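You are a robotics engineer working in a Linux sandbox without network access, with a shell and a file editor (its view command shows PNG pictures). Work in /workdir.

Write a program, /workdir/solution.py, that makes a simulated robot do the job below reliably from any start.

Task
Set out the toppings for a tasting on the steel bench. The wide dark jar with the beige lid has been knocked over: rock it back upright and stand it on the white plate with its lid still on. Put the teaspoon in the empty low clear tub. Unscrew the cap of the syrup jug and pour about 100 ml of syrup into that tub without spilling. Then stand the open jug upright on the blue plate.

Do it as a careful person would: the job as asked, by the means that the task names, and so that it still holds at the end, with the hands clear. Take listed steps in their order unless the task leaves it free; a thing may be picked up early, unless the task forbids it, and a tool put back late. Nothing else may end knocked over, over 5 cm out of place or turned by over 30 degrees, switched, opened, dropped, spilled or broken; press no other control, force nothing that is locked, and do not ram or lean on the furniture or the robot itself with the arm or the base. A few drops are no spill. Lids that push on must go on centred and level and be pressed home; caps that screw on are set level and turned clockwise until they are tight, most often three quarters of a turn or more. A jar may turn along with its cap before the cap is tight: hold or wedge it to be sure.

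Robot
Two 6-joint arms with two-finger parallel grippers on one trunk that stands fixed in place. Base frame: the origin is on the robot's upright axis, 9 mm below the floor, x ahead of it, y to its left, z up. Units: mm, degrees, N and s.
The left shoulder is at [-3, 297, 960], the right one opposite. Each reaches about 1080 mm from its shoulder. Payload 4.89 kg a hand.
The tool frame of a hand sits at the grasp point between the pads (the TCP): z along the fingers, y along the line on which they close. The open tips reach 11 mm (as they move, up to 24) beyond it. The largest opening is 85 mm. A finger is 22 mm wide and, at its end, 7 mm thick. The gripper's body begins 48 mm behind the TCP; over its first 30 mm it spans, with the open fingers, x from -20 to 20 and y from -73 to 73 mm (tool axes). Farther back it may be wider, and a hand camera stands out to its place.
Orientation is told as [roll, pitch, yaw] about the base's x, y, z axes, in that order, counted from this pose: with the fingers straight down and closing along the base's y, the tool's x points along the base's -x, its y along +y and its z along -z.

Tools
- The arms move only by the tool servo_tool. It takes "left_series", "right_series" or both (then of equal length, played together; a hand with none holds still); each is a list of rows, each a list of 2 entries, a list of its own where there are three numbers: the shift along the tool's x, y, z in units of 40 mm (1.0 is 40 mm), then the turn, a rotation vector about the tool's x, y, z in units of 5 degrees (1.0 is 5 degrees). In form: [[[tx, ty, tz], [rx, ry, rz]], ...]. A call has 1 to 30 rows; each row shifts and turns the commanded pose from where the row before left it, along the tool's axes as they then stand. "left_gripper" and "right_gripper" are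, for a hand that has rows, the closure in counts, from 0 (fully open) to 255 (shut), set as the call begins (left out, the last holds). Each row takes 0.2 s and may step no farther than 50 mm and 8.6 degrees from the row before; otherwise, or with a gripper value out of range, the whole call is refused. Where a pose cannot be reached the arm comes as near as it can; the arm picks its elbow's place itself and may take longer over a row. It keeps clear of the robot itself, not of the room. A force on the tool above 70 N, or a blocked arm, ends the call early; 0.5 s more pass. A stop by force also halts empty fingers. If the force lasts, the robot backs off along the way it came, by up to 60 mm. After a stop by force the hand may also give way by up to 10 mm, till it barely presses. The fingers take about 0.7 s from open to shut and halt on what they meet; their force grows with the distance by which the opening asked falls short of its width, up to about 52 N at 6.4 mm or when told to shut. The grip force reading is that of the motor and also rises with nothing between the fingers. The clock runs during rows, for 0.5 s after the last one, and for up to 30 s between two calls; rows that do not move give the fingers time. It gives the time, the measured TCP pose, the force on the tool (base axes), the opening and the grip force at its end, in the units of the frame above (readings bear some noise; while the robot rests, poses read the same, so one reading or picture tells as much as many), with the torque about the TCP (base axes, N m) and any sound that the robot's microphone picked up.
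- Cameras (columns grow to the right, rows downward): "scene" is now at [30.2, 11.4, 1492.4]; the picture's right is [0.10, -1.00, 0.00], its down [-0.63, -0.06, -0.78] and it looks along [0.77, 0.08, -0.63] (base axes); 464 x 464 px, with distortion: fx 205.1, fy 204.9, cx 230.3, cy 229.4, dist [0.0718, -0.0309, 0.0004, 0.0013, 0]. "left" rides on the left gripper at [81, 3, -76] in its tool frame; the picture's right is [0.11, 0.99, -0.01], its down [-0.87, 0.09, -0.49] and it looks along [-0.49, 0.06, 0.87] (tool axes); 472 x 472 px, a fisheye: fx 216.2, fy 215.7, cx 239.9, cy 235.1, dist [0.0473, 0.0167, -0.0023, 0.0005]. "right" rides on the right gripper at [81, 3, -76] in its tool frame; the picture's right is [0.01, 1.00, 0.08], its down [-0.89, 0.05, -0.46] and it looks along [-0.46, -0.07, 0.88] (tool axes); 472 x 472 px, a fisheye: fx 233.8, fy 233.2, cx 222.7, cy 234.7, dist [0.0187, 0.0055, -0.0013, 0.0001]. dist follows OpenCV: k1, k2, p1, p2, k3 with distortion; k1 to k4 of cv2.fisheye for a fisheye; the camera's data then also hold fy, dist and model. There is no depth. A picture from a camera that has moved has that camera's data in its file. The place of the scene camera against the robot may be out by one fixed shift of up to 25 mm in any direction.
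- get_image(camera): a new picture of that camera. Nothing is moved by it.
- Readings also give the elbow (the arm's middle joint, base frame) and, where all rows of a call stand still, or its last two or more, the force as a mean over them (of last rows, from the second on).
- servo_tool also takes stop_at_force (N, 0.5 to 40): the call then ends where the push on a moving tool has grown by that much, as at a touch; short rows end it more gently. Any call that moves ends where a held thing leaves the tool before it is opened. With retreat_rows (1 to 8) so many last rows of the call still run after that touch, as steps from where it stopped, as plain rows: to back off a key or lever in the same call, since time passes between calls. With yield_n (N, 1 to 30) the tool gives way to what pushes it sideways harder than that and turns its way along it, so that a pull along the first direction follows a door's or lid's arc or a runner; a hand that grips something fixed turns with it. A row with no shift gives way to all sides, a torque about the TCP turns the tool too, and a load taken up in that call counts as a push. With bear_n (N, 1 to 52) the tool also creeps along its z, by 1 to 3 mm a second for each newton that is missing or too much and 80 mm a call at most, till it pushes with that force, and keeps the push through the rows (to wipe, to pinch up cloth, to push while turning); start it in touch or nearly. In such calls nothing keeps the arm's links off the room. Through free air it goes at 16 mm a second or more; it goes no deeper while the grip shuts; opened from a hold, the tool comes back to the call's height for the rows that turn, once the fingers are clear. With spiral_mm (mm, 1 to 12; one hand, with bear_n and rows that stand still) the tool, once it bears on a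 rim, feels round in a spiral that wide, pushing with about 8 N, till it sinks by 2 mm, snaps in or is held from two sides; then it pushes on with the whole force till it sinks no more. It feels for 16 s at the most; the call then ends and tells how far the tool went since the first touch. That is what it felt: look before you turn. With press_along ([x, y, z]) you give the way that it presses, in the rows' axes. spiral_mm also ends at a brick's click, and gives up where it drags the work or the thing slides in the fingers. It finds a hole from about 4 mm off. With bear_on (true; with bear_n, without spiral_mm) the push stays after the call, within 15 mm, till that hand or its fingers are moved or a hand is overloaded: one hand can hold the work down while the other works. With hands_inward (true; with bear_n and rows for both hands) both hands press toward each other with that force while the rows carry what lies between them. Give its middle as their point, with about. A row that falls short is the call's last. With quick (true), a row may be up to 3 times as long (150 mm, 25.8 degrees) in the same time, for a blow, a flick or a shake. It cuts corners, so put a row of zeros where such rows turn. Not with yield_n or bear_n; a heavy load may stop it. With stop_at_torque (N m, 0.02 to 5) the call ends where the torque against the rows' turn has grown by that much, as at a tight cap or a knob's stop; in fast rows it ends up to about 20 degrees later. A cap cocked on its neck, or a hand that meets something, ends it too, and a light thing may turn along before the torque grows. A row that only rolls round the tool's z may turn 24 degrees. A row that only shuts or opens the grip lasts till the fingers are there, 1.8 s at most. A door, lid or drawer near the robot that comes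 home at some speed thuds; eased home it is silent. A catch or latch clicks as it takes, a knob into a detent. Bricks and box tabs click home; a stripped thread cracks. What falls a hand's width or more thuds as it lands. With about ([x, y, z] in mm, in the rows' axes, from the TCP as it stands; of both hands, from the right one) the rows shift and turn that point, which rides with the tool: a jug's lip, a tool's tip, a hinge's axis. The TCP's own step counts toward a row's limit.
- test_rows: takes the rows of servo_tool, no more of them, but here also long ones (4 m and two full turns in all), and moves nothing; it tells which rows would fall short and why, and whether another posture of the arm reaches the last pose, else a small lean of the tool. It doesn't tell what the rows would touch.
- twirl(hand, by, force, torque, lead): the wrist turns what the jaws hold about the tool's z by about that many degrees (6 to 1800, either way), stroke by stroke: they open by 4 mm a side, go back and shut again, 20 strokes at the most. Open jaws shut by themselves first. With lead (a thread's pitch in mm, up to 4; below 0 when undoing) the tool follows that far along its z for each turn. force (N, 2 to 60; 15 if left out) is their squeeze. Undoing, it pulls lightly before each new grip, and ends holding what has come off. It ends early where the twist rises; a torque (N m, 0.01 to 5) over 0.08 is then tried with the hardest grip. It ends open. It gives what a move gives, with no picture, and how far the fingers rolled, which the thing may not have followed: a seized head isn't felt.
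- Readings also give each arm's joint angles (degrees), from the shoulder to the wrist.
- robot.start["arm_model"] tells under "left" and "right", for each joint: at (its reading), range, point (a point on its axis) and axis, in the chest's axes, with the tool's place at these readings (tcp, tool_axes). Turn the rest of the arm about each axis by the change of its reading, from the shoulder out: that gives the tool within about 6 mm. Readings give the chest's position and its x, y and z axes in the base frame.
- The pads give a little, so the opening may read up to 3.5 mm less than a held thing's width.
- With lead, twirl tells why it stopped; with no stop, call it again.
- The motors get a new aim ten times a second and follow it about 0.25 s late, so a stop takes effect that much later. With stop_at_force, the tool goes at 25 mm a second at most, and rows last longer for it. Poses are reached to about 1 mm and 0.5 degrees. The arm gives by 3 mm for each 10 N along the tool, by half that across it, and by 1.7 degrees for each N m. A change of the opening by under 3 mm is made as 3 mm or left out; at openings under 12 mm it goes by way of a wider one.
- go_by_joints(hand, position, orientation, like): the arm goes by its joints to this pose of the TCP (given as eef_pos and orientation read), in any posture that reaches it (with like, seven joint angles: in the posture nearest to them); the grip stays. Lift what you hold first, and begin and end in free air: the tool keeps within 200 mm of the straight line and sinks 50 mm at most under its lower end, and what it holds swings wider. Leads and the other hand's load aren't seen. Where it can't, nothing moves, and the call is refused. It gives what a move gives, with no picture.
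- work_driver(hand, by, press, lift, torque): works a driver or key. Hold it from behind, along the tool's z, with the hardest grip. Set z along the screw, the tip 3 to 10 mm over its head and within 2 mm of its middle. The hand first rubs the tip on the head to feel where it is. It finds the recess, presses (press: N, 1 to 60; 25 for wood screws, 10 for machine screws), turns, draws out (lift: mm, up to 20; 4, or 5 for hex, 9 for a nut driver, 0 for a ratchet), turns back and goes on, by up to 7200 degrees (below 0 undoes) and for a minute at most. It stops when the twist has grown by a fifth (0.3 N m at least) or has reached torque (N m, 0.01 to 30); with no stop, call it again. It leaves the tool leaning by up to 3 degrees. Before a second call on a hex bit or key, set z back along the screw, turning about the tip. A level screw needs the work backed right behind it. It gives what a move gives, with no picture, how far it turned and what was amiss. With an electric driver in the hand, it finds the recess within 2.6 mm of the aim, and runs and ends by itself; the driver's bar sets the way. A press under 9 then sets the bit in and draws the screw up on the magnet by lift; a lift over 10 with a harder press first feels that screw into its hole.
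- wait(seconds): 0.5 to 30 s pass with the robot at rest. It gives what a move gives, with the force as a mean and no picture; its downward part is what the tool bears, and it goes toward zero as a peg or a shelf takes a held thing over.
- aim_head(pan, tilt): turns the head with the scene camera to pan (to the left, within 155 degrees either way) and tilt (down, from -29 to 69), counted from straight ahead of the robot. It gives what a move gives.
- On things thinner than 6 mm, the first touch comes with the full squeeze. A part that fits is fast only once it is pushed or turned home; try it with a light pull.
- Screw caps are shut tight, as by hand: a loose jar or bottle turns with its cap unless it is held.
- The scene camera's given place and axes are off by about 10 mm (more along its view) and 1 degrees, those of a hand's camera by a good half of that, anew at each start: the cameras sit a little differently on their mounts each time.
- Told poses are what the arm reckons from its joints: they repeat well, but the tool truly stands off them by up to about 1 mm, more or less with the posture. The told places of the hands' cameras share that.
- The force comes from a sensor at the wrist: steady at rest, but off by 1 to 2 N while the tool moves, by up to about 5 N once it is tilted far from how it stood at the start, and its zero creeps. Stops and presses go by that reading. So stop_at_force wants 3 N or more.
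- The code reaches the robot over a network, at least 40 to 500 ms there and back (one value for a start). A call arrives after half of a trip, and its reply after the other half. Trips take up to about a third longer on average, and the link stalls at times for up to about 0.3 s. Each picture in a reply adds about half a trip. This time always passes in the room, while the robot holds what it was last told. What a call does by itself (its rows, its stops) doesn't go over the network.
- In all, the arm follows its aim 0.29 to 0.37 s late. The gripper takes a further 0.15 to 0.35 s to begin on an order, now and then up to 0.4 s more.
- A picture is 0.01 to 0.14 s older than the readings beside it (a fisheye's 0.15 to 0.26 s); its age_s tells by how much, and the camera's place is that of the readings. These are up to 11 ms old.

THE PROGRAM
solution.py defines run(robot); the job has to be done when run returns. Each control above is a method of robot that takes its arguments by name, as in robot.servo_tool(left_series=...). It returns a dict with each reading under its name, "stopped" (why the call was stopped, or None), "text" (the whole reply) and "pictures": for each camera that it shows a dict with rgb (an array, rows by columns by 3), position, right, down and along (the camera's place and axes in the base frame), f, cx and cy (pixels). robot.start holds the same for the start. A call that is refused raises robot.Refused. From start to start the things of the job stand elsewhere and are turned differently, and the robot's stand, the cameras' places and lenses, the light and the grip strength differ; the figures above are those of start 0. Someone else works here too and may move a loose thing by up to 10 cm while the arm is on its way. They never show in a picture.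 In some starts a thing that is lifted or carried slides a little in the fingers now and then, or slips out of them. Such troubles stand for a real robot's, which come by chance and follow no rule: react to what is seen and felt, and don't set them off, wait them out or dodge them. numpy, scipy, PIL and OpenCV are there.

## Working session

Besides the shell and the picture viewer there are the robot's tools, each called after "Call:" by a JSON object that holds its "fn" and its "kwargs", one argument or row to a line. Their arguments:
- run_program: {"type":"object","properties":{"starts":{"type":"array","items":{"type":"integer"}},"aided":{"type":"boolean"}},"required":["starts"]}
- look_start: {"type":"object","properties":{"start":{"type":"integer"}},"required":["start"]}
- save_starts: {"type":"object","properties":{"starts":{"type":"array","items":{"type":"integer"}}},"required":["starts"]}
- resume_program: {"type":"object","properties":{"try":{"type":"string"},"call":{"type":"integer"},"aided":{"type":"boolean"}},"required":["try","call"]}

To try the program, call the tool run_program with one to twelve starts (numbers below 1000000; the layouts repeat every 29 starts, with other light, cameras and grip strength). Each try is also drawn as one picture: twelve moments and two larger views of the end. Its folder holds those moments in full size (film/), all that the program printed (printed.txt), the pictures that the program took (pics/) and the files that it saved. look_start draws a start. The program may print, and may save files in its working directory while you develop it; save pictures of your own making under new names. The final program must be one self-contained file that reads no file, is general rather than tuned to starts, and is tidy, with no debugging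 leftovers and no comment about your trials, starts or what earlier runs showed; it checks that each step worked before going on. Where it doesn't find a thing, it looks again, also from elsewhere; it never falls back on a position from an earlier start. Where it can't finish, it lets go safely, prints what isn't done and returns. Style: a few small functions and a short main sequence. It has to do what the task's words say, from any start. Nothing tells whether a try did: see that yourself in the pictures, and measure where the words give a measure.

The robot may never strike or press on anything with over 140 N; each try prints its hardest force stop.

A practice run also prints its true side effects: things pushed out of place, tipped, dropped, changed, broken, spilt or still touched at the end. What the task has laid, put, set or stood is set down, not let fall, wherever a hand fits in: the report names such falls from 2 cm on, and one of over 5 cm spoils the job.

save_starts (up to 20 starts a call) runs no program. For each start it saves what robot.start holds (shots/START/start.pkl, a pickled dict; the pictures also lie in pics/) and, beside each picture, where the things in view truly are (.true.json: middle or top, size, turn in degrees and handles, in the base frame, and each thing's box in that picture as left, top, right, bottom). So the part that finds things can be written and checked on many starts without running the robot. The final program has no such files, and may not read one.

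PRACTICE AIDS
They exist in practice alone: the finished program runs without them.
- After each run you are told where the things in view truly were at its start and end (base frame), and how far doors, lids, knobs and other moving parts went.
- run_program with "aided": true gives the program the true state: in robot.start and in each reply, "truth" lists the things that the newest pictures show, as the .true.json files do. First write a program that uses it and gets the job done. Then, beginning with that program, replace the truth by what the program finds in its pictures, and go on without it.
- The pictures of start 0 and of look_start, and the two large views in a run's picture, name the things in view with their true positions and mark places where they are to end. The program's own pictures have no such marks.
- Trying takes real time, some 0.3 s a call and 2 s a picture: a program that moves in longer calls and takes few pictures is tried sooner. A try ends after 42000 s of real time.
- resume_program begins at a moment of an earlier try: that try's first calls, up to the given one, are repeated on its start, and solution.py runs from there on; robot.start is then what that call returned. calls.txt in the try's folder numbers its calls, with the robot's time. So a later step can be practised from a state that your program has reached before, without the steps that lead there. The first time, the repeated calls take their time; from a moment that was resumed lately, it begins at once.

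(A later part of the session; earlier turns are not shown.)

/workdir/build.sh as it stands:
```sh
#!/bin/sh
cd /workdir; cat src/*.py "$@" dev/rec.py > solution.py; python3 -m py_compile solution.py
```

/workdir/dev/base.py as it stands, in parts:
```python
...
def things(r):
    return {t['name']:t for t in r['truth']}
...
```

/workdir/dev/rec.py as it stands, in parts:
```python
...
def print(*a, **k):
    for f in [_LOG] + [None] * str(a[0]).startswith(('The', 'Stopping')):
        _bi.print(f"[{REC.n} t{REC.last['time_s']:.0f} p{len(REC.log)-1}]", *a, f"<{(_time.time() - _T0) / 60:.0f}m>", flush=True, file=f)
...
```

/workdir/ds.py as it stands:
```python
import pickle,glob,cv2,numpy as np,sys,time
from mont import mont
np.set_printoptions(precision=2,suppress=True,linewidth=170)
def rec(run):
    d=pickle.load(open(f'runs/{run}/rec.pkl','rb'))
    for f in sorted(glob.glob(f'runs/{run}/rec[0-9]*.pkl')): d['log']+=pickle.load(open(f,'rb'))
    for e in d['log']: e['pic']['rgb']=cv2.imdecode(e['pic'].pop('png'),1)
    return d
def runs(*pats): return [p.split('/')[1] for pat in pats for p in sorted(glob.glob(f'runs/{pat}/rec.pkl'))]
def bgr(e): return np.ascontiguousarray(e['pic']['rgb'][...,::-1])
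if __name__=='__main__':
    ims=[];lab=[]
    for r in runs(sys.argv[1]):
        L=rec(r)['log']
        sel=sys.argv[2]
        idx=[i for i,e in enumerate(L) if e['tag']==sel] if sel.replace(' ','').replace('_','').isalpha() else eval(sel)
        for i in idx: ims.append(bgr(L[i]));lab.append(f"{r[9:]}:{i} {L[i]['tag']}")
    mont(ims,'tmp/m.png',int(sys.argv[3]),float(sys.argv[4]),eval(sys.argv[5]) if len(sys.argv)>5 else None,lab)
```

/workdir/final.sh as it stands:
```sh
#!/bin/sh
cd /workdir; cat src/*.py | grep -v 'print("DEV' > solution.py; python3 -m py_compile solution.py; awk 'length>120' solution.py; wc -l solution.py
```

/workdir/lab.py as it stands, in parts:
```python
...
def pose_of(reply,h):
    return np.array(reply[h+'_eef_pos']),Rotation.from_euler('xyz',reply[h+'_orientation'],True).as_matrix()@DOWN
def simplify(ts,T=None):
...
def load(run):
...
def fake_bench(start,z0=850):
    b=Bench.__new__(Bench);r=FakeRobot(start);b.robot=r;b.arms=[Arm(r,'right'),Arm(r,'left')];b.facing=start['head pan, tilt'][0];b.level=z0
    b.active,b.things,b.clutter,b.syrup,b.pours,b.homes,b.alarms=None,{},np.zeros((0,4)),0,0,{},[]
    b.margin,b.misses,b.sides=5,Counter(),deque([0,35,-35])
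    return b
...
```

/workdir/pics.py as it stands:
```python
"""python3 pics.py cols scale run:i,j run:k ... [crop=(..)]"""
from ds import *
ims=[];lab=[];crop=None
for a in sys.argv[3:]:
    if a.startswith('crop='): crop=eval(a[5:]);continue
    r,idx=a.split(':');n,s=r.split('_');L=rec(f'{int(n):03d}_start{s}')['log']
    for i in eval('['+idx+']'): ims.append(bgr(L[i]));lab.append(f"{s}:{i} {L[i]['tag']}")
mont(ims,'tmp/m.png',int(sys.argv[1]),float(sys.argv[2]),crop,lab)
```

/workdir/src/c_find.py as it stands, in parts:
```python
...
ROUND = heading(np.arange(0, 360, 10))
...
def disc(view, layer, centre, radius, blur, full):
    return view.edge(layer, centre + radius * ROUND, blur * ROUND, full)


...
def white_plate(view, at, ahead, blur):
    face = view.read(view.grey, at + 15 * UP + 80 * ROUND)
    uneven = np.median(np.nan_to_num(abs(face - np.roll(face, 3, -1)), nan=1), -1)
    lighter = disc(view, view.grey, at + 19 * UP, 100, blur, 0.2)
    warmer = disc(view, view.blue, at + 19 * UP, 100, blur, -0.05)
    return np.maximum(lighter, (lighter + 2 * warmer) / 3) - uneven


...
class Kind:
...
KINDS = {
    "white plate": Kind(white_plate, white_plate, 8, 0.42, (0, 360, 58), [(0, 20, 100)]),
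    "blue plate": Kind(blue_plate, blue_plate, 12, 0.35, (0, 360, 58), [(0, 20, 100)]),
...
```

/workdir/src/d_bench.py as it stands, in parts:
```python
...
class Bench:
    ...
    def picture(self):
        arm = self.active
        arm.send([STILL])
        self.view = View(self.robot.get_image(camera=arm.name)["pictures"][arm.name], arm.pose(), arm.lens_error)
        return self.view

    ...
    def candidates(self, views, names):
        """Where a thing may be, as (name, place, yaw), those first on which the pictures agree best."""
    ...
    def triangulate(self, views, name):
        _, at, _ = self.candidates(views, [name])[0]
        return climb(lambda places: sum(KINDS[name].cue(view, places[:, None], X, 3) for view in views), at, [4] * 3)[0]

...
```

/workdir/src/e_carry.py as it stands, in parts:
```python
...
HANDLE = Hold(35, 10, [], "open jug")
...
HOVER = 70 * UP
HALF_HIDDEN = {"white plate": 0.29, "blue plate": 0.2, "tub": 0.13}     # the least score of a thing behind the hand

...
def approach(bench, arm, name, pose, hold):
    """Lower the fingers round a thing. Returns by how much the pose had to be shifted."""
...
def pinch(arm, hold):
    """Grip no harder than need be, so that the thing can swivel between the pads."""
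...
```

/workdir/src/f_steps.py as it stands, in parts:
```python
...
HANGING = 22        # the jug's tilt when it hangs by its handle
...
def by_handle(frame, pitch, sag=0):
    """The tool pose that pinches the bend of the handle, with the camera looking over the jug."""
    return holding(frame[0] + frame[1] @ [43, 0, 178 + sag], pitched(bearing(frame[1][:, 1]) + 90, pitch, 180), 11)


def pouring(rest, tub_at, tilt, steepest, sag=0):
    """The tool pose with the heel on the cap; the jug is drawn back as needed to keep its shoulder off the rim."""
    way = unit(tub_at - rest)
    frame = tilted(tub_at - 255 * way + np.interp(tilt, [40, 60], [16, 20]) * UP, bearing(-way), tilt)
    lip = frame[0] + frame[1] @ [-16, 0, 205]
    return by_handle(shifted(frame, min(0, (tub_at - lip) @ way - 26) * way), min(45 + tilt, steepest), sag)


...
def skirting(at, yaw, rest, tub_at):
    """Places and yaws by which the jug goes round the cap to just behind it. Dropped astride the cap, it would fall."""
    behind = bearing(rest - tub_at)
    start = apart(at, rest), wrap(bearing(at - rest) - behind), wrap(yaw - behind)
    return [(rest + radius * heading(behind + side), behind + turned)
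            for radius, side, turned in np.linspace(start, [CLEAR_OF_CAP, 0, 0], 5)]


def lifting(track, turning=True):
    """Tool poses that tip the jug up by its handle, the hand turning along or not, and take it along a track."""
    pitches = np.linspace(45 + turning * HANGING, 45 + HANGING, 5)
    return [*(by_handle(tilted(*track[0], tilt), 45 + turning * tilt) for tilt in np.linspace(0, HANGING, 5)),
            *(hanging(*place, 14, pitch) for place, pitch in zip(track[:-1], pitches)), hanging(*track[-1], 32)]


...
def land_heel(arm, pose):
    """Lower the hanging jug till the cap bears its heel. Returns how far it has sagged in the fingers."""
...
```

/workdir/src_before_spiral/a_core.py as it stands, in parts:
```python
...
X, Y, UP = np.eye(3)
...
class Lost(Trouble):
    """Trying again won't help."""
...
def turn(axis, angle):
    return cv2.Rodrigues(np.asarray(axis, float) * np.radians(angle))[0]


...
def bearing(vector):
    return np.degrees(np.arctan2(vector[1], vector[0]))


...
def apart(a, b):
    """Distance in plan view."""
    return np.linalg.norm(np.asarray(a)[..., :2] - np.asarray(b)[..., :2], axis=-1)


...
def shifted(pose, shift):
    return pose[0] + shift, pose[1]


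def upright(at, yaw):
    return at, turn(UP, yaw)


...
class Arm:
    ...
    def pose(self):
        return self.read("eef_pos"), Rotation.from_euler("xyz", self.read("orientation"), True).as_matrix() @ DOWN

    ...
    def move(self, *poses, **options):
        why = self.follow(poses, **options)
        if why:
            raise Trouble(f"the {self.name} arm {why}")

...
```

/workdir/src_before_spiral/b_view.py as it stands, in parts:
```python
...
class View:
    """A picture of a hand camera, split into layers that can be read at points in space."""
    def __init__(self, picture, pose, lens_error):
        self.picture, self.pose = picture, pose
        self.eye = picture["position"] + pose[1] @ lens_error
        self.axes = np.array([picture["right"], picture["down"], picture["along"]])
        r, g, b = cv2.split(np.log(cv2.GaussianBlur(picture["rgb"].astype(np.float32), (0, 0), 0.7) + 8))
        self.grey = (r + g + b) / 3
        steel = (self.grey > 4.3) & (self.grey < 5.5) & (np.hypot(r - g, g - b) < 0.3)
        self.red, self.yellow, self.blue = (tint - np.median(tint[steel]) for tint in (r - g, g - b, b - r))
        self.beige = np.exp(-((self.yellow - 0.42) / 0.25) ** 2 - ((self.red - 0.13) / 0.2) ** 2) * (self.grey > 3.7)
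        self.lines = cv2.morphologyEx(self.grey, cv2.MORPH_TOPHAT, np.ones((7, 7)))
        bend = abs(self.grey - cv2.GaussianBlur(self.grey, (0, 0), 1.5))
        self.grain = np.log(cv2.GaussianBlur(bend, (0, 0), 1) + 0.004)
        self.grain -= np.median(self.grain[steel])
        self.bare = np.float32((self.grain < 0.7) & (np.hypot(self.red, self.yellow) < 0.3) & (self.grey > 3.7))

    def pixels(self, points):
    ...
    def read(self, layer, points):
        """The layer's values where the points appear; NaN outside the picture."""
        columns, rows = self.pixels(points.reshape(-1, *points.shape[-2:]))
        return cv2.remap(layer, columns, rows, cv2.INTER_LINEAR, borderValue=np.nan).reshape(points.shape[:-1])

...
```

```bash
cd /workdir && rm -rf src_before_veil && cp -r src src_before_veil && cat ed.py && python3 - <<'EOF'
import re
def sub(f,a,b):
    s=open(f).read(); assert s.count(a)==1,(f,a,s.count(a)); open(f,'w').write(s.replace(a,b))
sub('src/b_view.py','''        r, g, b = cv2.split(np.log(cv2.GaussianBlur(picture["rgb"].astype(np.float32), (0, 0), 0.7) + 8))
''','''        gain = max(1, 125 / np.percentile(picture["rgb"], 75))
        r, g, b = cv2.split(np.log(cv2.GaussianBlur(np.float32(picture["rgb"]) * np.float32(gain), (0, 0), 0.7) + 8))
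''')
sub('src/b_view.py','''        self.bare = np.float32((self.grain < 0.7) & (np.hypot(self.red, self.yellow) < 0.3) & (self.grey > 3.7))
''','''        colour = np.where(self.grey > 3.7, np.hypot(self.red, self.yellow), 1)
        self.bare = np.float32((self.grain < 0.7) & (colour < 0.3))
        self.pale = cv2.dilate(colour, np.ones((3, 3))) < 0.45
''')
sub('src/c_find.py','''    face = view.read(view.grey, at + 15 * UP + 80 * ROUND)
    uneven = np.median(np.nan_to_num(abs(face - np.roll(face, 3, -1)), nan=1), -1)
    lighter = disc(view, view.grey, at + 19 * UP, 100, blur, 0.2)
    warmer = disc(view, view.blue, at + 19 * UP, 100, blur, -0.05)
''','''    grey, blue = (np.where(view.pale, layer, np.nan) for layer in (view.grey, view.blue))
    face = view.read(grey, at + 15 * UP + 80 * ROUND)
    uneven = np.nan_to_num(abs(face - np.roll(face, 3, -1)), nan=0.1).clip(max=0.3).mean(-1)
    lighter = disc(view, grey, at + 19 * UP, 100, blur, 0.2)
    warmer = disc(view, blue, at + 19 * UP, 100, blur, -0.05)
''')
sub('src/c_find.py','Kind(white_plate, white_plate, 8, 0.42,','Kind(white_plate, white_plate, 8, 0.38,')
sub('src/e_carry.py','"white plate": 0.29','"white plate": 0.23')
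EOF
cat > tmp/wp3.py <<'EOF'
exec(open('lab.py').read())
for run in runs(*sys.argv[1:]):
    d=pickle.load(open(f'runs/{run}/rec.pkl','rb'))
    if not os.path.exists(f'tmp/lens_{run}.pkl'): load(run)
    le=pickle.load(open(f'tmp/lens_{run}.pkl','rb'));V=[];T={}
    for e in d['log'][:5]:
        e['pic']['rgb']=cv2.imdecode(e['pic']['png'],1);V.append(View(e['pic'],pose_of(e['reply'],e['cam']),le[e['cam']]));simplify(e['truth'],T)
    b=fake_bench(d['start']);t=time.time()
    tri=b.triangulate(V,'white plate');b.level=T['z0']+3
    C=b.candidates(V,['white plate'])
    print(run,'tri',(tri-T['white'][0]).round(0),'rank',[i for i,c in enumerate(C) if apart(c[1],T['white'][0])<40],V[0].grey.dtype,round(time.time()-t,1),flush=True)
EOF
(timeout 570 python3 -c "exec(open('tmp/wp3.py').read())" "062*" "060*" "052*" > tmp/o1 2>&1 & timeout 570 python3 -c "exec(open('tmp/wp3.py').read())" "048*" "047*" > tmp/o2 2>&1; wait); cat tmp/o1 tmp/o2
```

```text
def sub(f,a,b):
    s=open(f).read();assert s.count(a)==1,(f,a,s.count(a));open(f,'w').write(s.replace(a,b))
def between(f,a,b,new):
    """replace from marker a up to (not including) marker b (None: the end)"""
    s=open(f).read();assert s.count(a)==1,(f,a,s.count(a));i=s.index(a);j=len(s) if b is None else s.index(b,i+1);open(f,'w').write(s[:i]+new+s[j:])
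062_start239 tri [363. 367.  16.] rank [1] float32 8.9
062_start297 tri [419. 390. -34.] rank [2] float32 7.6
062_start442 tri [388. 389.   8.] rank [4] float32 7.1
062_start500 tri [365. 312.  -8.] rank [2] float32 8.0
062_start65 tri [-1. -4.  6.] rank [0] float32 6.8
060_start207 tri [ 1.  2. -1.] rank [0] float32 8.2
060_start239 tri [362. 366.  18.] rank [1] float32 7.8
060_start241 tri [ 2. -6.  0.] rank [0] float32 6.9
060_start243 tri [ 2.  0. -4.] rank [0] float32 7.6
060_start246 tri [-0.  3. -2.] rank [0] float32 7.7
060_start247 tri [-2.  1. -1.] rank [0] float32 7.3
060_start248 tri [ 0. -6.  2.] rank [0] float32 7.6
060_start254 tri [ 3. -1. -2.] rank [0] float32 7.5
060_start255 tri [-1. -0. -3.] rank [0] float32 7.2
060_start256 tri [3. 6. 3.] rank [0] float32 8.1
060_start257 tri [-1. -4.  0.] rank [0] float32 7.4
052_start203 tri [1. 1. 2.] rank [0] float32 7.8
052_start204 tri [-2.  1. -3.] rank [0] float32 7.3
052_start207 tri [ 1.  1. -1.] rank [0] float32 7.4
052_start208 tri [0. 2. 1.] rank [0] float32 7.4
052_start209 tri [4. 1. 1.] rank [0] float32 7.4
052_start210 tri [366. 349.  -6.] rank [2] float32 7.9
052_start212 tri [ 3.  3. -2.] rank [0] float32 7.7
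052_start213 tri [ 2.  0. -3.] rank [0] float32 4.3
052_start221 tri [-1.  2.  0.] rank [0] float32 2.8
052_start222 tri [-0. -5. -2.] rank [0] float32 2.7
048_start153 tri [ 2.  5. -4.] rank [1] float32 9.0
048_start176 tri [-1. -4. -4.] rank [0] float32 7.5
048_start181 tri [381. 463. -26.] rank [1] float32 7.0
048_start182 tri [2. 2. 4.] rank [0] float32 6.9
048_start188 tri [-5.  5.  1.] rank [0] float32 6.5
048_start194 tri [ 5. -6.  2.] rank [0] float32 7.0
048_start196 tri [ 5. -5. -2.] rank [0] float32 7.5
048_start197 tri [-0.  1.  2.] rank [0] float32 7.3
048_start198 tri [ 5. -2.  1.] rank [0] float32 7.1
048_start199 tri [-0.  5.  2.] rank [0] float32 7.5
048_start202 tri [ 2. -2. -2.] rank [0] float32 7.9
047_start146 tri [1. 4. 2.] rank [0] float32 7.6
047_start148 tri [399. 120.   0.] rank [1] float32 9.2
047_start149 tri [-4.  5. -0.] rank [0] float32 7.5
047_start150 tri [ 1.  1. -2.] rank [0] float32 9.8
047_start151 tri [ 1.  2. -2.] rank [0] float32 7.7
047_start153 tri [ 1.  4. -1.] rank [1] float32 8.1
047_start156 tri [-2.  2. -4.] rank [0] float32 7.2
047_start157 tri [-1.  3.  3.] rank [0] float32 7.1
047_start158 tri [ 4. -1. -4.] rank [0] float32 7.7
047_start160 tri [-5. -4. -2.] rank [0] float32 7.1
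047_start161 tri [ 1. -4. -6.] rank [0] float32 7.8
047_start162 tri [3. 4. 6.] rank [0] float32 9.2
```

```bash
cd /workdir && sed "s|exec(open('lab.py').read())|exec(open('lab.py').read().replace('/src/','/src_before_veil/'))|" tmp/wp3.py > tmp/wp4.py; (timeout 570 python3 -c "exec(open('tmp/wp4.py').read())" "062*" 052_start210 048_start153 048_start181 047_start148  > tmp/o1 2>&1 & timeout 570 python3 -c "exec(open('tmp/wp3.py').read())" "040*" "041*" "037*" > tmp/o2 2>&1; wait); cat tmp/o1; echo; cat tmp/o2; python3 pics.py 3 1 47_148:0,1,2 48_181:0,1,2
```

```text
062_start239 tri [-4.  4. 24.] rank [0] float32 7.8
062_start297 tri [ 426. -398.    5.] rank [] float32 7.7
062_start442 tri [387. 387.   8.] rank [12] float32 7.1
062_start500 tri [513.  89.  -0.] rank [] float32 6.8
062_start65 tri [ 4. -3.  0.] rank [0] float32 8.1
052_start210 tri [ 434. -771.    6.] rank [] float32 8.3
048_start153 tri [ 2.  5. -4.] rank [0] float32 7.4
048_start181 tri [375. 353. -16.] rank [] float32 9.1
047_start148 tri [396.  21.   3.] rank [0] float32 7.3

040_start1 tri [ 2. -5. -0.] rank [0] float32 8.6
040_start12 tri [ 2. -0. -4.] rank [0] float32 9.6
040_start13 tri [ 1. -1. -3.] rank [0] float32 7.3
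040_start17 tri [-4.  2. -3.] rank [0] float32 7.7
040_start18 tri [ 4. -3. -6.] rank [0] float32 9.8
040_start19 tri [4. 2. 7.] rank [0] float32 7.6
040_start20 tri [1. 3. 6.] rank [0] float32 10.2
040_start24 tri [ 1.  1. -2.] rank [0] float32 7.7
040_start25 tri [-2. -2. -3.] rank [0] float32 4.2
040_start3 tri [-1.  0. -0.] rank [0] float32 2.8
040_start5 tri [ 3. -2.  5.] rank [0] float32 3.6
040_start6 tri [ 2.  4. -0.] rank [0] float32 2.7
041_start14 tri [-2.  2. -2.] rank [0] float32 2.9
041_start2 tri [ 3. -3.  2.] rank [0] float32 2.9
041_start22 tri [ 3. -4. -2.] rank [0] float32 2.5
041_start24 tri [ 0.  0. -0.] rank [0] float32 3.0
037_start1 tri [ 2. -5. -0.] rank [0] float32 2.3
037_start12 tri [ 2. -1. -4.] rank [0] float32 3.2
037_start14 tri [-1.  2. -2.] rank [0] float32 3.3
037_start15 tri [2. 4. 6.] rank [0] float32 2.8
037_start16 tri [-3.  2.  0.] rank [0] float32 2.7
037_start17 tri [-4.  2. -2.] rank [0] float32 2.5
037_start24 tri [ 0.  0. -0.] rank [0] float32 3.2
037_start3 tri [ 0.  2. -2.] rank [0] float32 3.2
037_start4 tri [-3.  2. -2.] rank [0] float32 2.6
037_start5 tri [ 3. -1.  6.] rank [0] float32 2.6
037_start6 tri [ 3.  5. -2.] rank [0] float32 2.6
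037_start8 tri [4. 2. 0.] rank [0] float32 2.4
```

View /workdir/tmp/m.png

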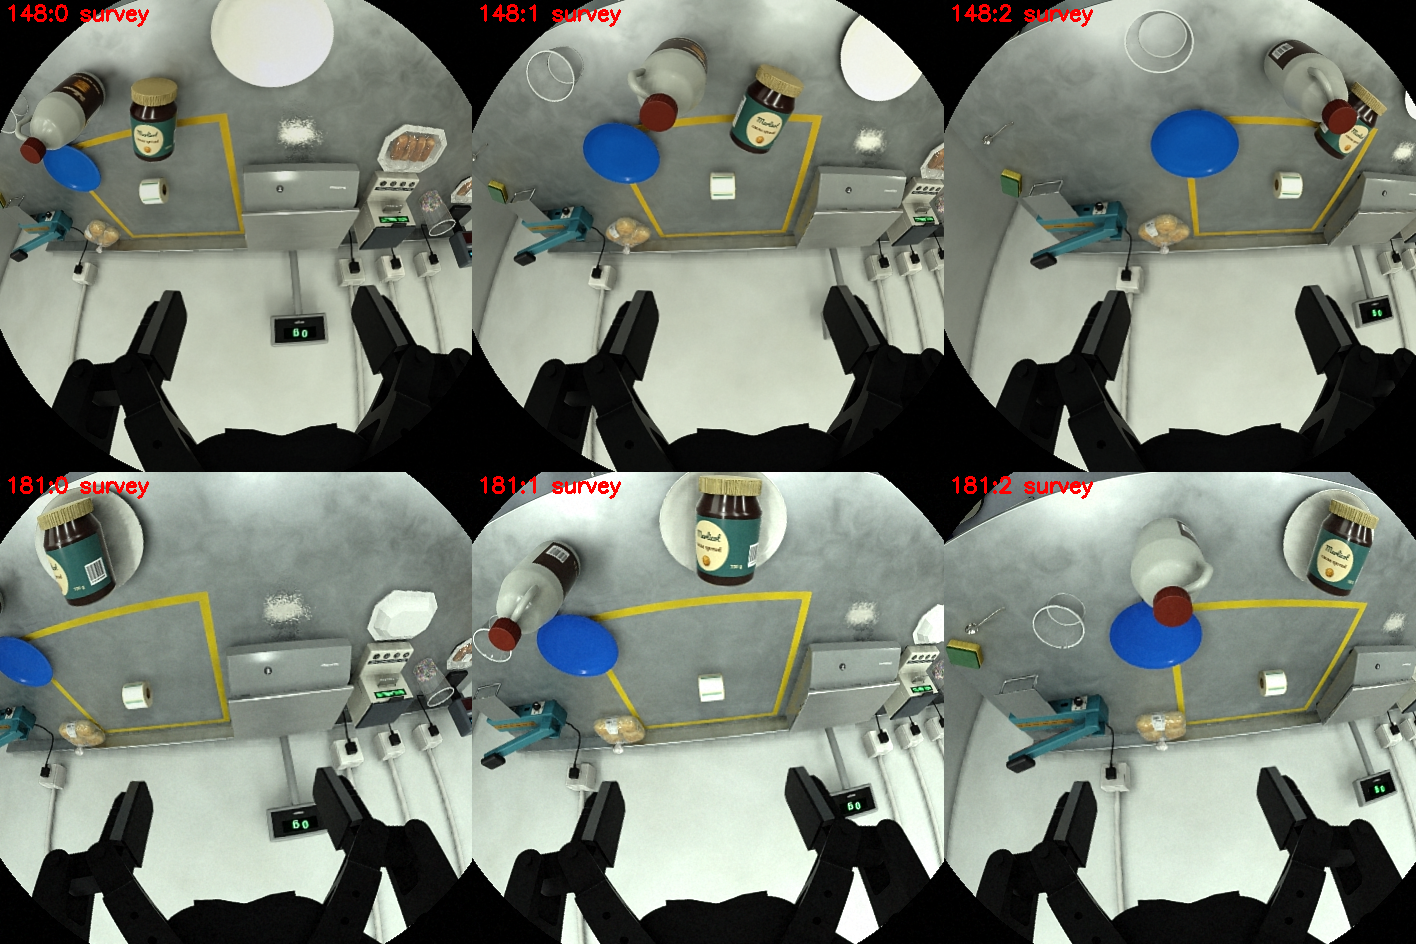

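```bash
cd /workdir && for f in runs/060*/log.txt runs/052*/log.txt runs/048*/log.txt; do echo -n "$(echo $f | cut -c6-18) "; grep -E "pinch|DEV landed" $f | tail -2 | sed 's/\[[0-9]* t[0-9]* p[0-9]*\] //; s/<.*>//; s/DEV //' | tr '\n' ' '; grep -m1 "DEV pour" $f | sed 's/\[[0-9]* t[0-9]* p[0-9]*\] //; s/<.*>//; s/DEV //'; echo; done | grep -v '^$'; python3 heel.py "060*" | grep targ
```

```text
060_start207/ pinch 9.9 16.0  landed True -0.3 [  0.3  -1.2 -13.4]  pour 70 1.0 0 0.0 [-0.1 -1.5 -2.6] [-0.2 -0.3 -0.1] 9.9 
060_start239/ 
060_start241/ pinch 10.0 24.8  landed True -1.2 [-0.3 -0.5 -8.7]  pour 70 1.0 0 0.1 [ 0.1 -1.1 -5.3] [-0.4  0.1  0. ] 10.0 
060_start243/ pinch 10.0 16.4  landed True -0.7 [-1.2  0.9 -9. ]  pour 70 1.0 0 0.0 [-0.2  0.5 -6.1] [-0.1 -0.  -0. ] 10.0 
060_start246/ pinch 9.9 22.7  landed True -1.5 [ -0.7  -0.9 -13.2]  pour 70 1.0 0 0.0 [-0.9  0.  -7.5] [-0.3 -0.1 -0. ] 9.9 
060_start247/ pinch 10.0 23.2  landed True -0.9 [-0.1 -1.  -7.2]  pour 70 1.0 0 0.0 [ 0.  -0.2 -7.4] [-0.5  0.   0. ] 10.0 
060_start248/ pinch 10.1 16.9  landed True 4.0 [-0.1 -0.5 -9.6]  pour 70 1.0 0 0.0 [ 0.4  0.9 -2.8] [ 0.3  0.2 -0.1] 10.4 
060_start254/ pinch 9.9 16.2  landed True -0.9 [  0.3  -0.4 -10.8]  pour 70 1.0 0 0.0 [ 1.  -0.4 -5.9] [-0.1 -0.  -0. ] 9.9 
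060_start255/ pinch 9.9 34.7  landed True -1.4 [-1.8  0.5 -8.5]  pour 70 1.0 0 0.0 [-1.3  3.6  1. ] [0.3 0.  0.1] 9.9 
060_start256/ pinch 10.0 34.0  landed True -1.5 [  1.   -1.1 -10.2]  pour 70 1.0 0 0.0 [ 0.9 -0.5 -5.3] [ 0.3  0.  -0.1] 10.0 
060_start257/ pinch 9.9 26.8  landed True -0.9 [ -0.6  -0.2 -12.2]  pour 70 1.0 0 0.0 [-0.1 -0.6 -4. ] [0.1 0.  0. ] 9.9 
052_start203/ pinch 9.9 22.4  landed True -0.1 [  0.3  -0.6 -12. ]  pour 70 1.0 0 0.0 [ 0.1 -1.6 -4.8] [0. 0. 0.] 9.9 
052_start204/ pinch 10.1 18.0  landed True -0.7 [-0.1 -0.9 -8.8]  pour 70 1.0 0 0.0 [-0.2 -1.4 -5.1] [-0.3  0.  -0. ] 10.1 
052_start207/ pinch 9.9 16.3  
052_start208/ pinch 9.9 22.9  landed True -1.5 [  0.8  -0.3 -11.1]  pour 70 1.0 0 0.0 [-0.3 -2.  -5.4] [-0.3 -0.1 -0. ] 9.9 
052_start209/ pinch 10.1 17.1  landed True -0.9 [  1.1   1.5 -11.6]  pour 70 1.0 0 -0.1 [ 1.1 -0.7 -7.9] [0.1 0.1 0. ] 10.1 
052_start210/ pinch 10.1 24.9  landed True -1.4 [-0.4  0.4 -8.9]  pour 70 1.0 0 0.0 [ 0.3 -1.  -4.4] [ 0.  -0.1 -0. ] 10.1 
052_start212/ pinch 10.0 15.9  landed True -1.3 [-0.6  1.8 -9.9]  pour 70 1.0 0 0.0 [-0.1  1.  -6.6] [-0.3  0.   0. ] 10.0 
052_start213/ pinch 9.9 28.2  landed True 1.6 [ 0.6  0.2 -7.1]  pour 70 1.0 0 0.0 [ 1.3  0.  -5.8] [-0.1 -0.1  0. ] 10.3 
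052_start221/ pinch 10.0 36.8  landed True 1.7 [-0.4 -0.6 -7.5]  pour 70 1.0 0 0.0 [ 0.  -0.1 -6.9] [-0.3  0.   0. ] 10.4 
052_start222/ pinch 9.9 44.3  landed True -1.0 [-0.1  0.  -8.9]  pour 70 1.0 0 0.1 [-1.  -0.2 -3.8] [-0.1  0.1  0.1] 9.9 
048_start153/ pinch 10.5 32.7  landed True -1.2 [ 0.6  0.9 -6.1]  pour 70 1.0 0 0.0 [ 0.6 -0.8 -5.7] [-0.1 -0.1 -0. ] 9.9 
048_start176/ pinch 10.0 19.2  landed True -0.8 [  0.2  -0.5 -13. ]  pour 70 1.0 0 0.0 [ 0.5 -1.5 -4. ] [-0.3  0.1  0.1] 10.0 
048_start181/ pinch 9.9 16.1  landed True -1.9 [  0.2  -1.7 -10.8]  pour 70 1.0 0 0.0 [ 0.5  1.  -4.6] [ 0.2 -0.1 -0. ] 9.9 
048_start182/ pinch 9.9 23.4  landed True -1.1 [  1.8   0.2 -11.2]  pour 70 1.0 0 0.0 [-1.5  0.4 -8.8] [-0.3 -0.4 -0. ] 9.9 
048_start188/ pinch 9.9 29.1  landed True -1.1 [  0.   -1.9 -12.3]  pour 70 1.0 0 0.0 [ 0.  -0.9 -7.3] [-0.4  0.   0. ] 9.9 
048_start194/ pinch 10.2 15.7  landed True -1.4 [ 0.   0.4 -9. ]  pour 70 1.0 0 0.0 [ 0.8  0.  -5.5] [-0.3  0.   0. ] 9.9 
048_start196/ 
048_start197/ pinch 9.9 23.3  landed True -1.6 [ 0.2  0.5 -8.7]  pour 70 1.0 0 0.0 [ 0.4  0.1 -6.2] [ 0.1  0.  -0. ] 9.9 
048_start198/ pinch 10.1 20.9  landed True -0.7 [ 0.9 -0.2 -8.8]  pour 70 1.0 0 0.0 [ 2.   1.6 -1.1] [ 0.2 -0.2 -0. ] 10.1 
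048_start199/ pinch 10.0 24.0  landed True -1.3 [ -3.   -0.3 -11.4]  pour 70 1.0 0 0.0 [-2.3  1.4 -7.3] [-0.  -0.3  0.1] 10.0 
048_start202/ pinch 10.1 18.8  landed True -1.0 [ -0.5  -0.1 -10.9]  pour 70 1.0 0 0.0 [ 0.5 -0.5 -4.9] [-0.2 -0.2  0. ] 10.1 
start207 39 targ tilt 41 grip [ 41.   1. 183.] heel-cap [70. -4.] heel-tub [-140.   -4.] foot -4.0 lip [-30.  -4. 173.] 16.7
start241 39 targ tilt 61 grip [ 42.  -1. 178.] heel-cap [ 5. -0.] heel-tub [-201.   -1.] foot 15.0 lip [-39.  -1. 145.] 26.1
start243 43 targ tilt 63 grip [ 42.   0. 178.] heel-cap [ 2. -0.] heel-tub [-205.   -1.] foot 15.0 lip [-39.  -1. 139.] 16.4
start246 39 targ tilt 63 grip [ 43.   0. 177.] heel-cap [-3. -1.] heel-tub [-209.   -1.] foot 15.0 lip [-43.  -1. 139.] 22.9
start247 39 targ tilt 61 grip [ 44.   0. 178.] heel-cap [8. 1.] heel-tub [-199.   -2.] foot 16.0 lip [-37.  -2. 144.] 23.2
start248 40 targ tilt 62 grip [ 46.   1. 181.] heel-cap [6. 0.] heel-tub [-205.   -0.] foot 15.0 lip [-41.  -0. 141.] 16.6
start254 48 targ tilt 63 grip [ 42.   0. 176.] heel-cap [ 2. -3.] heel-tub [-210.   -4.] foot 16.0 lip [-44.  -4. 140.] 15.8
start255 39 targ tilt 62 grip [ 43.   1. 178.] heel-cap [5. 2.] heel-tub [-206.   -2.] foot 16.0 lip [-42.  -2. 141.] 17.3
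start256 58 targ tilt 62 grip [ 41.   0. 177.] heel-cap [5. 2.] heel-tub [-205.    1.] foot 15.0 lip [-41.   1. 141.] 22.6
start257 40 targ tilt 61 grip [ 40.  -1. 174.] heel-cap [8. 1.] heel-tub [-201.    0.] foot 16.0 lip [-39.   0. 145.] 18.2
```

```bash
cd /workdir && cat resume.py; sed -n '/===== pour_syrup/,/===== stand_jug/p' runs/060_start207/log.txt | head -24; cat > dev/heelx.py <<'EOF'


def _peek(what):
    b = _B[0]; b.picture(); e = REC.log[-1]; arm = b.active
    T = {t['name']: t for t in e['truth']}
    j = T['maple syrup jug']; pose = arm.pose(); rest, tub_at = b.things['cap'][0], b.things['tub'][0]; yaw = bearing(rest - tub_at)
    ax = turn(UP, yaw) @ turn(Y, -j['tilt']); org = np.array(j['centre']) - ax @ [4, 0, 102.5]
    heel = org + ax @ [-45, 0, 4]; grip = ax.T @ (pose[0] + 11 * pose[1][:, 2] - org); R = turn(UP, yaw + 180).T
    print('PEEK', what, 'tilt', j['tilt'], 'grip', grip, 'heel', R @ (heel - rest), 'cap', R @ (np.array(T['jug cap']['centre']) - rest) if 'jug cap' in T else '', arm.read('force'), R @ arm.read('wrist_torque') * 100)
_B = []
def pour(bench, arm, steepest):
    def tilting(tilt):
        return pouring(rest, tub_at, tilt, steepest, sag)
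    _B.append(bench); print('steepest', steepest)
    (at, yaw), rest, tub_at, sag = bench.things["open jug"], bench.things["cap"][0], bench.things["tub"][0], 0
    at = at + approach(bench, arm, "open jug", by_handle(upright(at, yaw), 45), HANDLE)
    pinch(arm, HANDLE)
    track = skirting(at, yaw, rest, tub_at)
    arm.move(*lifting(track), shifted(tilting(HANGING), 16 * UP), step=10, swing=3)
    _peek('hanging')
    sag = land_heel(arm, tilting(HANGING))
    _peek('landed')
    for t in range(HANGING + 6, 65, 6):
        arm.move(tilting(t), step=10, swing=3); _peek(t)
    raise Lost('dev end')
EOF
python3 resume.py 060_start207 pour_syrup dev/heelx.py
```

```text
"""python3 resume.py RUN STEP [extra.py]: builds a solution that starts at that step"""
import sys,pickle,os,re
run,step=sys.argv[1:3]
n=[int(m) for m in re.findall(r'\[(\d+) t\d+ p-?\d+\] ===== '+step,open(f'runs/{run}/log.txt').read())][0]
st=pickle.load(open(f'runs/{run}/rec.pkl','rb'))['states'][n]
open('tmp/state.py','w').write(f'\n_RESUME={n,step,st!r}\n'.replace(repr(repr(st)),repr(st)))
os.system('./build.sh tmp/state.py '+' '.join(sys.argv[3:]));print('resume',run,'at call',n)
[187 t364 p34] ===== pour_syrup <12m>
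[190 t370 p35] see tub 1.58 [ 723.6 -225.1  850.6] 0 err [-4.4 -2.1  0.6]  tilt 0 <12m>
[193 t374 p36] see cap 1.76 [697.6 -16.7 850.6] 0 err [-3.4 -1.7  0.6]  tilt 0 <12m>
[196 t380 p37] see open jug 1.38 [667.7 103.3 850.6] 141 err [0.7 1.9 0.6] 2 tilt 0 <12m>
[196 t380 p37] approach open jug right pitch 45 <12m>
[200 t390 p38] DEV hover open jug 0.98 [ 1.5 -5.   0. ] <13m>
[204 t396 p38] pinch 9.9 16.0 <13m>
[206 t407 p38] STOP stopped in row 17 (right hand): the force on the tool changed by as much as was asked; the commanded pose now  <13m>
[206 t407 p38] DEV landed True -0.3 [  0.3  -1.2 -13.4] <13m>
[209 t413 p39] DEV target tub 0.56 [ 4.8 -2.2  0. ] <13m>
[212 t417 p40]    true [('rup jug', 41, [709.0, -108.0, 959.0]), ('jug cap', 0, [702.0, -15.0, 860.0])] <14m>
[212 t417 p40] DEV pour 70 1.0 0 0.0 [-0.1 -1.5 -2.6] [-0.2 -0.3 -0.1] 9.9 <14m>
[215 t421 p41]    true [('rup jug', 46, [708.0, -106.0, 956.0]), ('jug cap', 0, [702.0, -15.0, 860.0])] <14m>
[215 t421 p41] DEV pour 71.7 1.0 0 0.0 [-0.5  0.2 -9.3] [-0.1 -0.1 -0.1] 9.9 <14m>
[218 t426 p42]    true [('rup jug', 47, [708.0, -109.0, 955.0]), ('jug cap', 0, [702.0, -15.0, 860.0])] <14m>
[218 t426 p42] DEV pour 73.4 1.0 0 0.0 [ 0.1 -1.2 -5.8] [-0.2 -0.1 -0.1] 9.9 <14m>
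[221 t430 p43]    true [('rup jug', 51, [708.0, -109.0, 953.0]), ('jug cap', 0, [702.0, -15.0, 860.0])] <14m>
[221 t430 p43] DEV pour 75.1 1.0 0 0.0 [ 0.1  0.7 -8.9] [-0.1  0.  -0. ] 9.9 <14m>
[224 t435 p44]    true [('rup jug', 53, [708.0, -111.0, 951.0]), ('jug cap', 0, [702.0, -15.0, 860.0])] <14m>
[224 t435 p44] DEV pour 76.8 1.0 0 0.0 [-0.4  0.4 -8.2] [-0.1 -0.1 -0.1] 9.9 <14m>
[227 t439 p45]    true [('rup jug', 56, [709.0, -112.0, 948.0]), ('jug cap', 0, [702.0, -15.0, 860.0])] <15m>
[227 t439 p45] DEV pour 78.5 1.0 0 0.0 [-0.7  1.4 -8.3] [-0.2 -0.1 -0. ] 9.9 <15m>
[230 t444 p46]    true [('rup jug', 58, [709.0, -114.0, 946.0]), ('jug cap', 0, [702.0, -13.0, 860.0])] <15m>
[230 t444 p46] DEV pour 80.2 1.0 0 0.0 [-1.   1.4 -8. ] [-0.2 -0.1 -0.1] 9.9 <15m>
resume 060_start207 at call 187
```

Call:
{"fn": "resume_program", "kwargs": {
  "try": "060_start207",
  "call": 187,
  "aided": true
}}

```text
start 207: the program ran to its end; ended at 427 s after 45 calls; force stops 0; side effects: maple tipped; spilled 309 ml or g; maple was dropped, not set down; something was spilt; picture: runs/063_start207/film.png
truly, at the start (base frame, mm): hazelnut spread jar middle [807.0, 234.0, 897.0], turned 96.0 degrees; side plate middle [751.0, 424.0, 860.0], turned -83.0 degrees; maple syrup jug middle [666.0, -14.0, 953.0], turned -102.0 degrees; portion tub middle [731.0, -226.0, 881.0], turned -45.0 degrees; side plate middle [924.0, 11.0, 860.0], turned 92.0 degrees; teaspoon middle [957.0, -317.0, 858.0], turned 98.0 degrees; jug cap middle [667.0, -10.0, 1049.0], turned -36.0 degrees
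truly, at the end (base frame, mm): hazelnut spread jar middle [751.0, 425.0, 934.0], turned 101.0 degrees; side plate middle [751.0, 424.0, 860.0], turned -83.0 degrees; maple syrup jug middle [396.0, -514.0, 122.0], turned 116.0 degrees; portion tub middle [736.0, -238.0, 881.0], turned -43.0 degrees; side plate middle [924.0, 11.0, 860.0], turned 92.0 degrees; teaspoon middle [736.0, -259.0, 896.0], turned 101.0 degrees
truly, parts that move: sample drawer slides from 0 (shut) to 360 (open) mm: 0 at the start, 0 to 0 on the way, 0 at the end; sealer time dial turns from 0 (shut) to 180 (open) degrees: 0 at the start, 0 to 0 on the way, 0 at the end; sealer arm turns from 0 (shut) to 20 (open) degrees: -0 at the start, -0 to -0 on the way, -0 at the end; ticket drawer slides from 0 (shut) to 360 (open) mm: 0 at the start, 0 to 0 on the way, 0 at the end
[231 t424 p12] Stopping, as dev end. Not done: pouring the syrup; standing the jug on the blue plate. <12m>
```

```bash
cd /workdir && cat runs/063_start207/log.txt; python3 pics.py 3 1 63_207:3,4,5,6,7,8
```

```text
[187 t364 p-1] ===== pour_syrup <10m>
[190 t370 p0] see tub 1.56 [ 723.6 -224.9  850.6] 0 err [-4.4 -1.9  0.6]  tilt 0 <10m>
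[193 t374 p1] see cap 1.75 [698.2 -16.7 850.6] 0 err [-2.8 -1.7  0.6]  tilt 0 <10m>
[196 t380 p2] see open jug 1.37 [667.7 102.9 850.6] 141 err [0.7 1.6 0.6] 2 tilt 0 <10m>
[196 t380 p2] steepest 100 <10m>
[196 t380 p2] approach open jug right pitch 45 <10m>
[200 t389 p3] DEV hover open jug 0.98 [ 1.5 -4.7  0. ] <11m>
[204 t396 p3] pinch 9.9 16.2 <11m>
[207 t404 p4] PEEK hanging tilt 16 grip [ 44.   -0.9 184.4] heel [19.2 -0.1 31.2] cap [-1.3  3.   9.4] [ -0.1  -0.6 -13.4] [ 1.7 22.  -1. ] <11m>
[208 t407 p4] STOP stopped in row 13 (right hand): the force on the tool changed by as much as was asked; the commanded pose now  <11m>
[208 t407 p4] DEV landed True 3.3 [  0.   -1.8 -13.1] <11m>
[210 t408 p5] PEEK landed tilt 16 grip [ 43.7  -0.7 185.2] heel [18.2  0.  23.2] cap [-2.3  3.1  9.4] [  0.4  -1.7 -14.3] [ 0.  33.2 -3. ] <11m>
[213 t410 p6] PEEK 28 tilt 17 grip [ 43.4   0.1 186.2] heel [37.4 -0.5 18.9] cap [ 1.8  3.6 15.4] [  0.7  -1.2 -10.6] [-0.9  1.1 -4. ] <11m>
[216 t412 p7] PEEK 34 tilt 22 grip [ 43.4   0.5 186.1] heel [40.9 -1.1 16.7] cap [ 3.7  3.4 16.4] [ 0.  -1.3  0.5] [  9.6 -20.3  -4. ] <12m>
[219 t415 p8] PEEK 40 tilt 23 grip [ 42.4   0.6 186.7] heel [56.3 -0.2  9.6] cap [ 3.7  3.4 17.4] [ 0.4 -2.  -7. ] [  3.1 -15.5  -3. ] <12m>
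[222 t417 p9] PEEK 46 tilt 29 grip [ 43.1   0.1 186.5] heel [56.8 -0.6  5.5] cap [ 5.7  3.2 18.4] [-0.8 -0.9 -5.2] [ 17.6 -29.3  -5. ] <12m>
[225 t419 p10] PEEK 52 tilt 34 grip [ 43.    0.6 186.7] heel [57.3 -0.9  2.3] cap [-3.7  0.3  9.4] [-0.4 -0.1  2.1] [ 19.1 -33.6  -3. ] <12m>
[228 t422 p11] PEEK 58 tilt 39 grip [ 42.7   0.6 186.6] heel [59.  -0.2  2. ] cap [-3.7  0.3  9.4] [-0.3 -1.3 11.5] [ 2.7 -2.3 -4. ] <12m>
[231 t424 p12] PEEK 64 tilt 45 grip [ 42.8   0.4 184.9] heel [58.9 -0.5  2.1] cap [-3.7  0.3  9.4] [ 0.5 -7.5 20.2] [  0.6 -20.2  -5. ] <12m>
[231 t424 p12] Stopping, as dev end. Not done: pouring the syrup; standing the jug on the blue plate. <12m>
[232 t426 p12] STOP stopped in row 9 (right hand): the held thing left the tool; the commanded pose is now the measured one <17m>
[232 t426 p12] NOTE heard thud, thud <17m>
```

View /workdir/tmp/m.png

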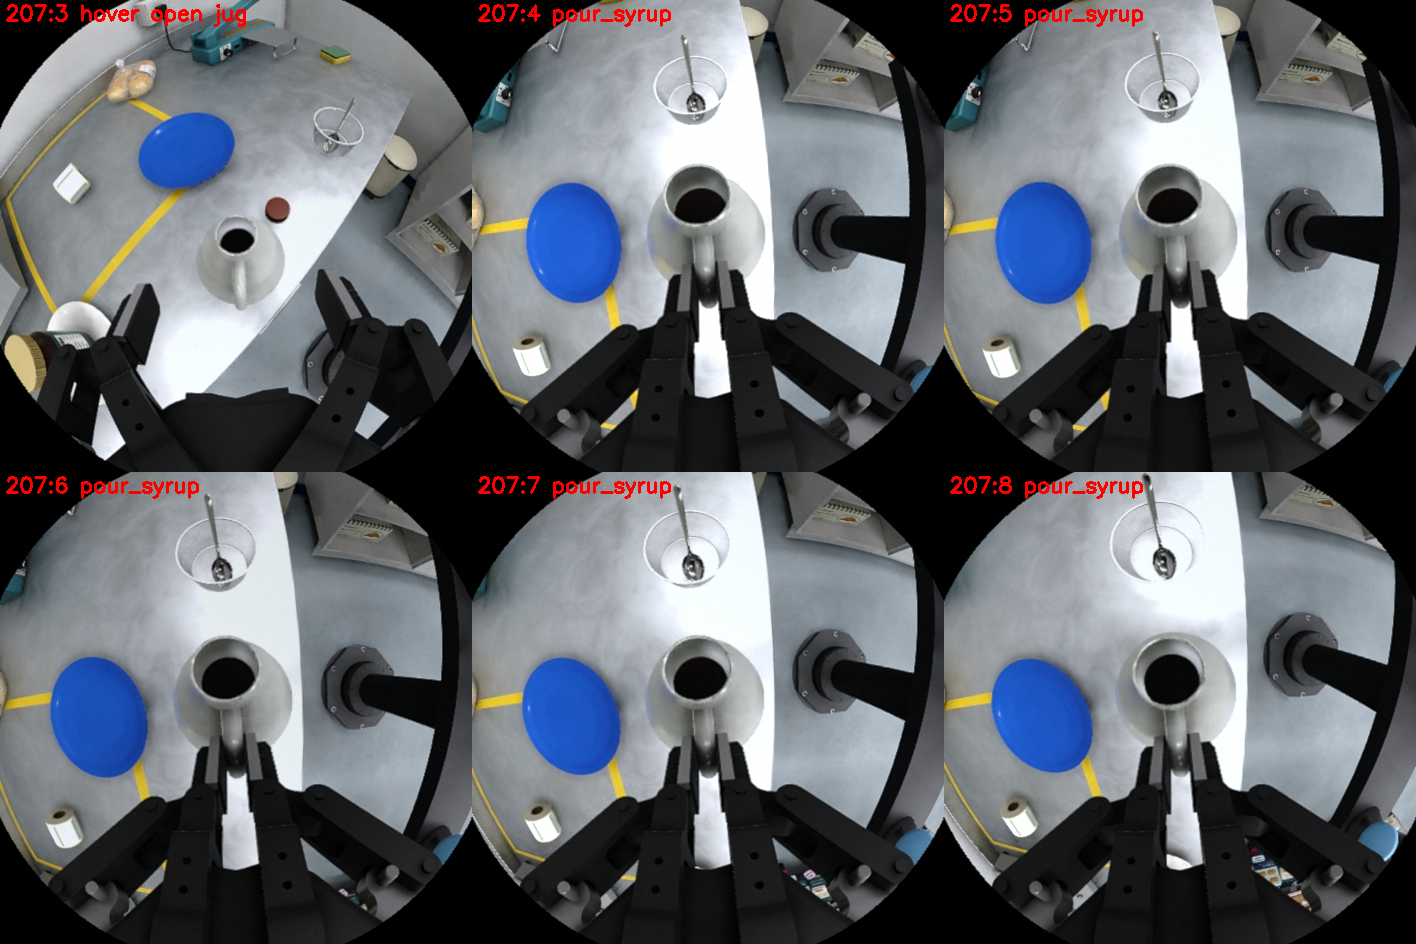

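```bash
cd /workdir && ./final.sh && (python3 -m pyflakes solution.py 2>&1 | head); grep -n -i -E "DEV|truth|open\(|pickle|print\(" solution.py; cp solution.py tmp/final_064.py
```

```text
1379 solution.py
python3.13: No module named pyflakes
1362:            print(f"Looking again, as {trouble}.")
1373:        print(f"The tasting is set out, with about {bench.syrup:.0f} ml of syrup.")
1375:            print("Not done: the rest of the portion, as no more came out of the jug.")
1377:        print(f"Stopping, as {trouble}. Not done: {'; '.join(undone)}.")
```

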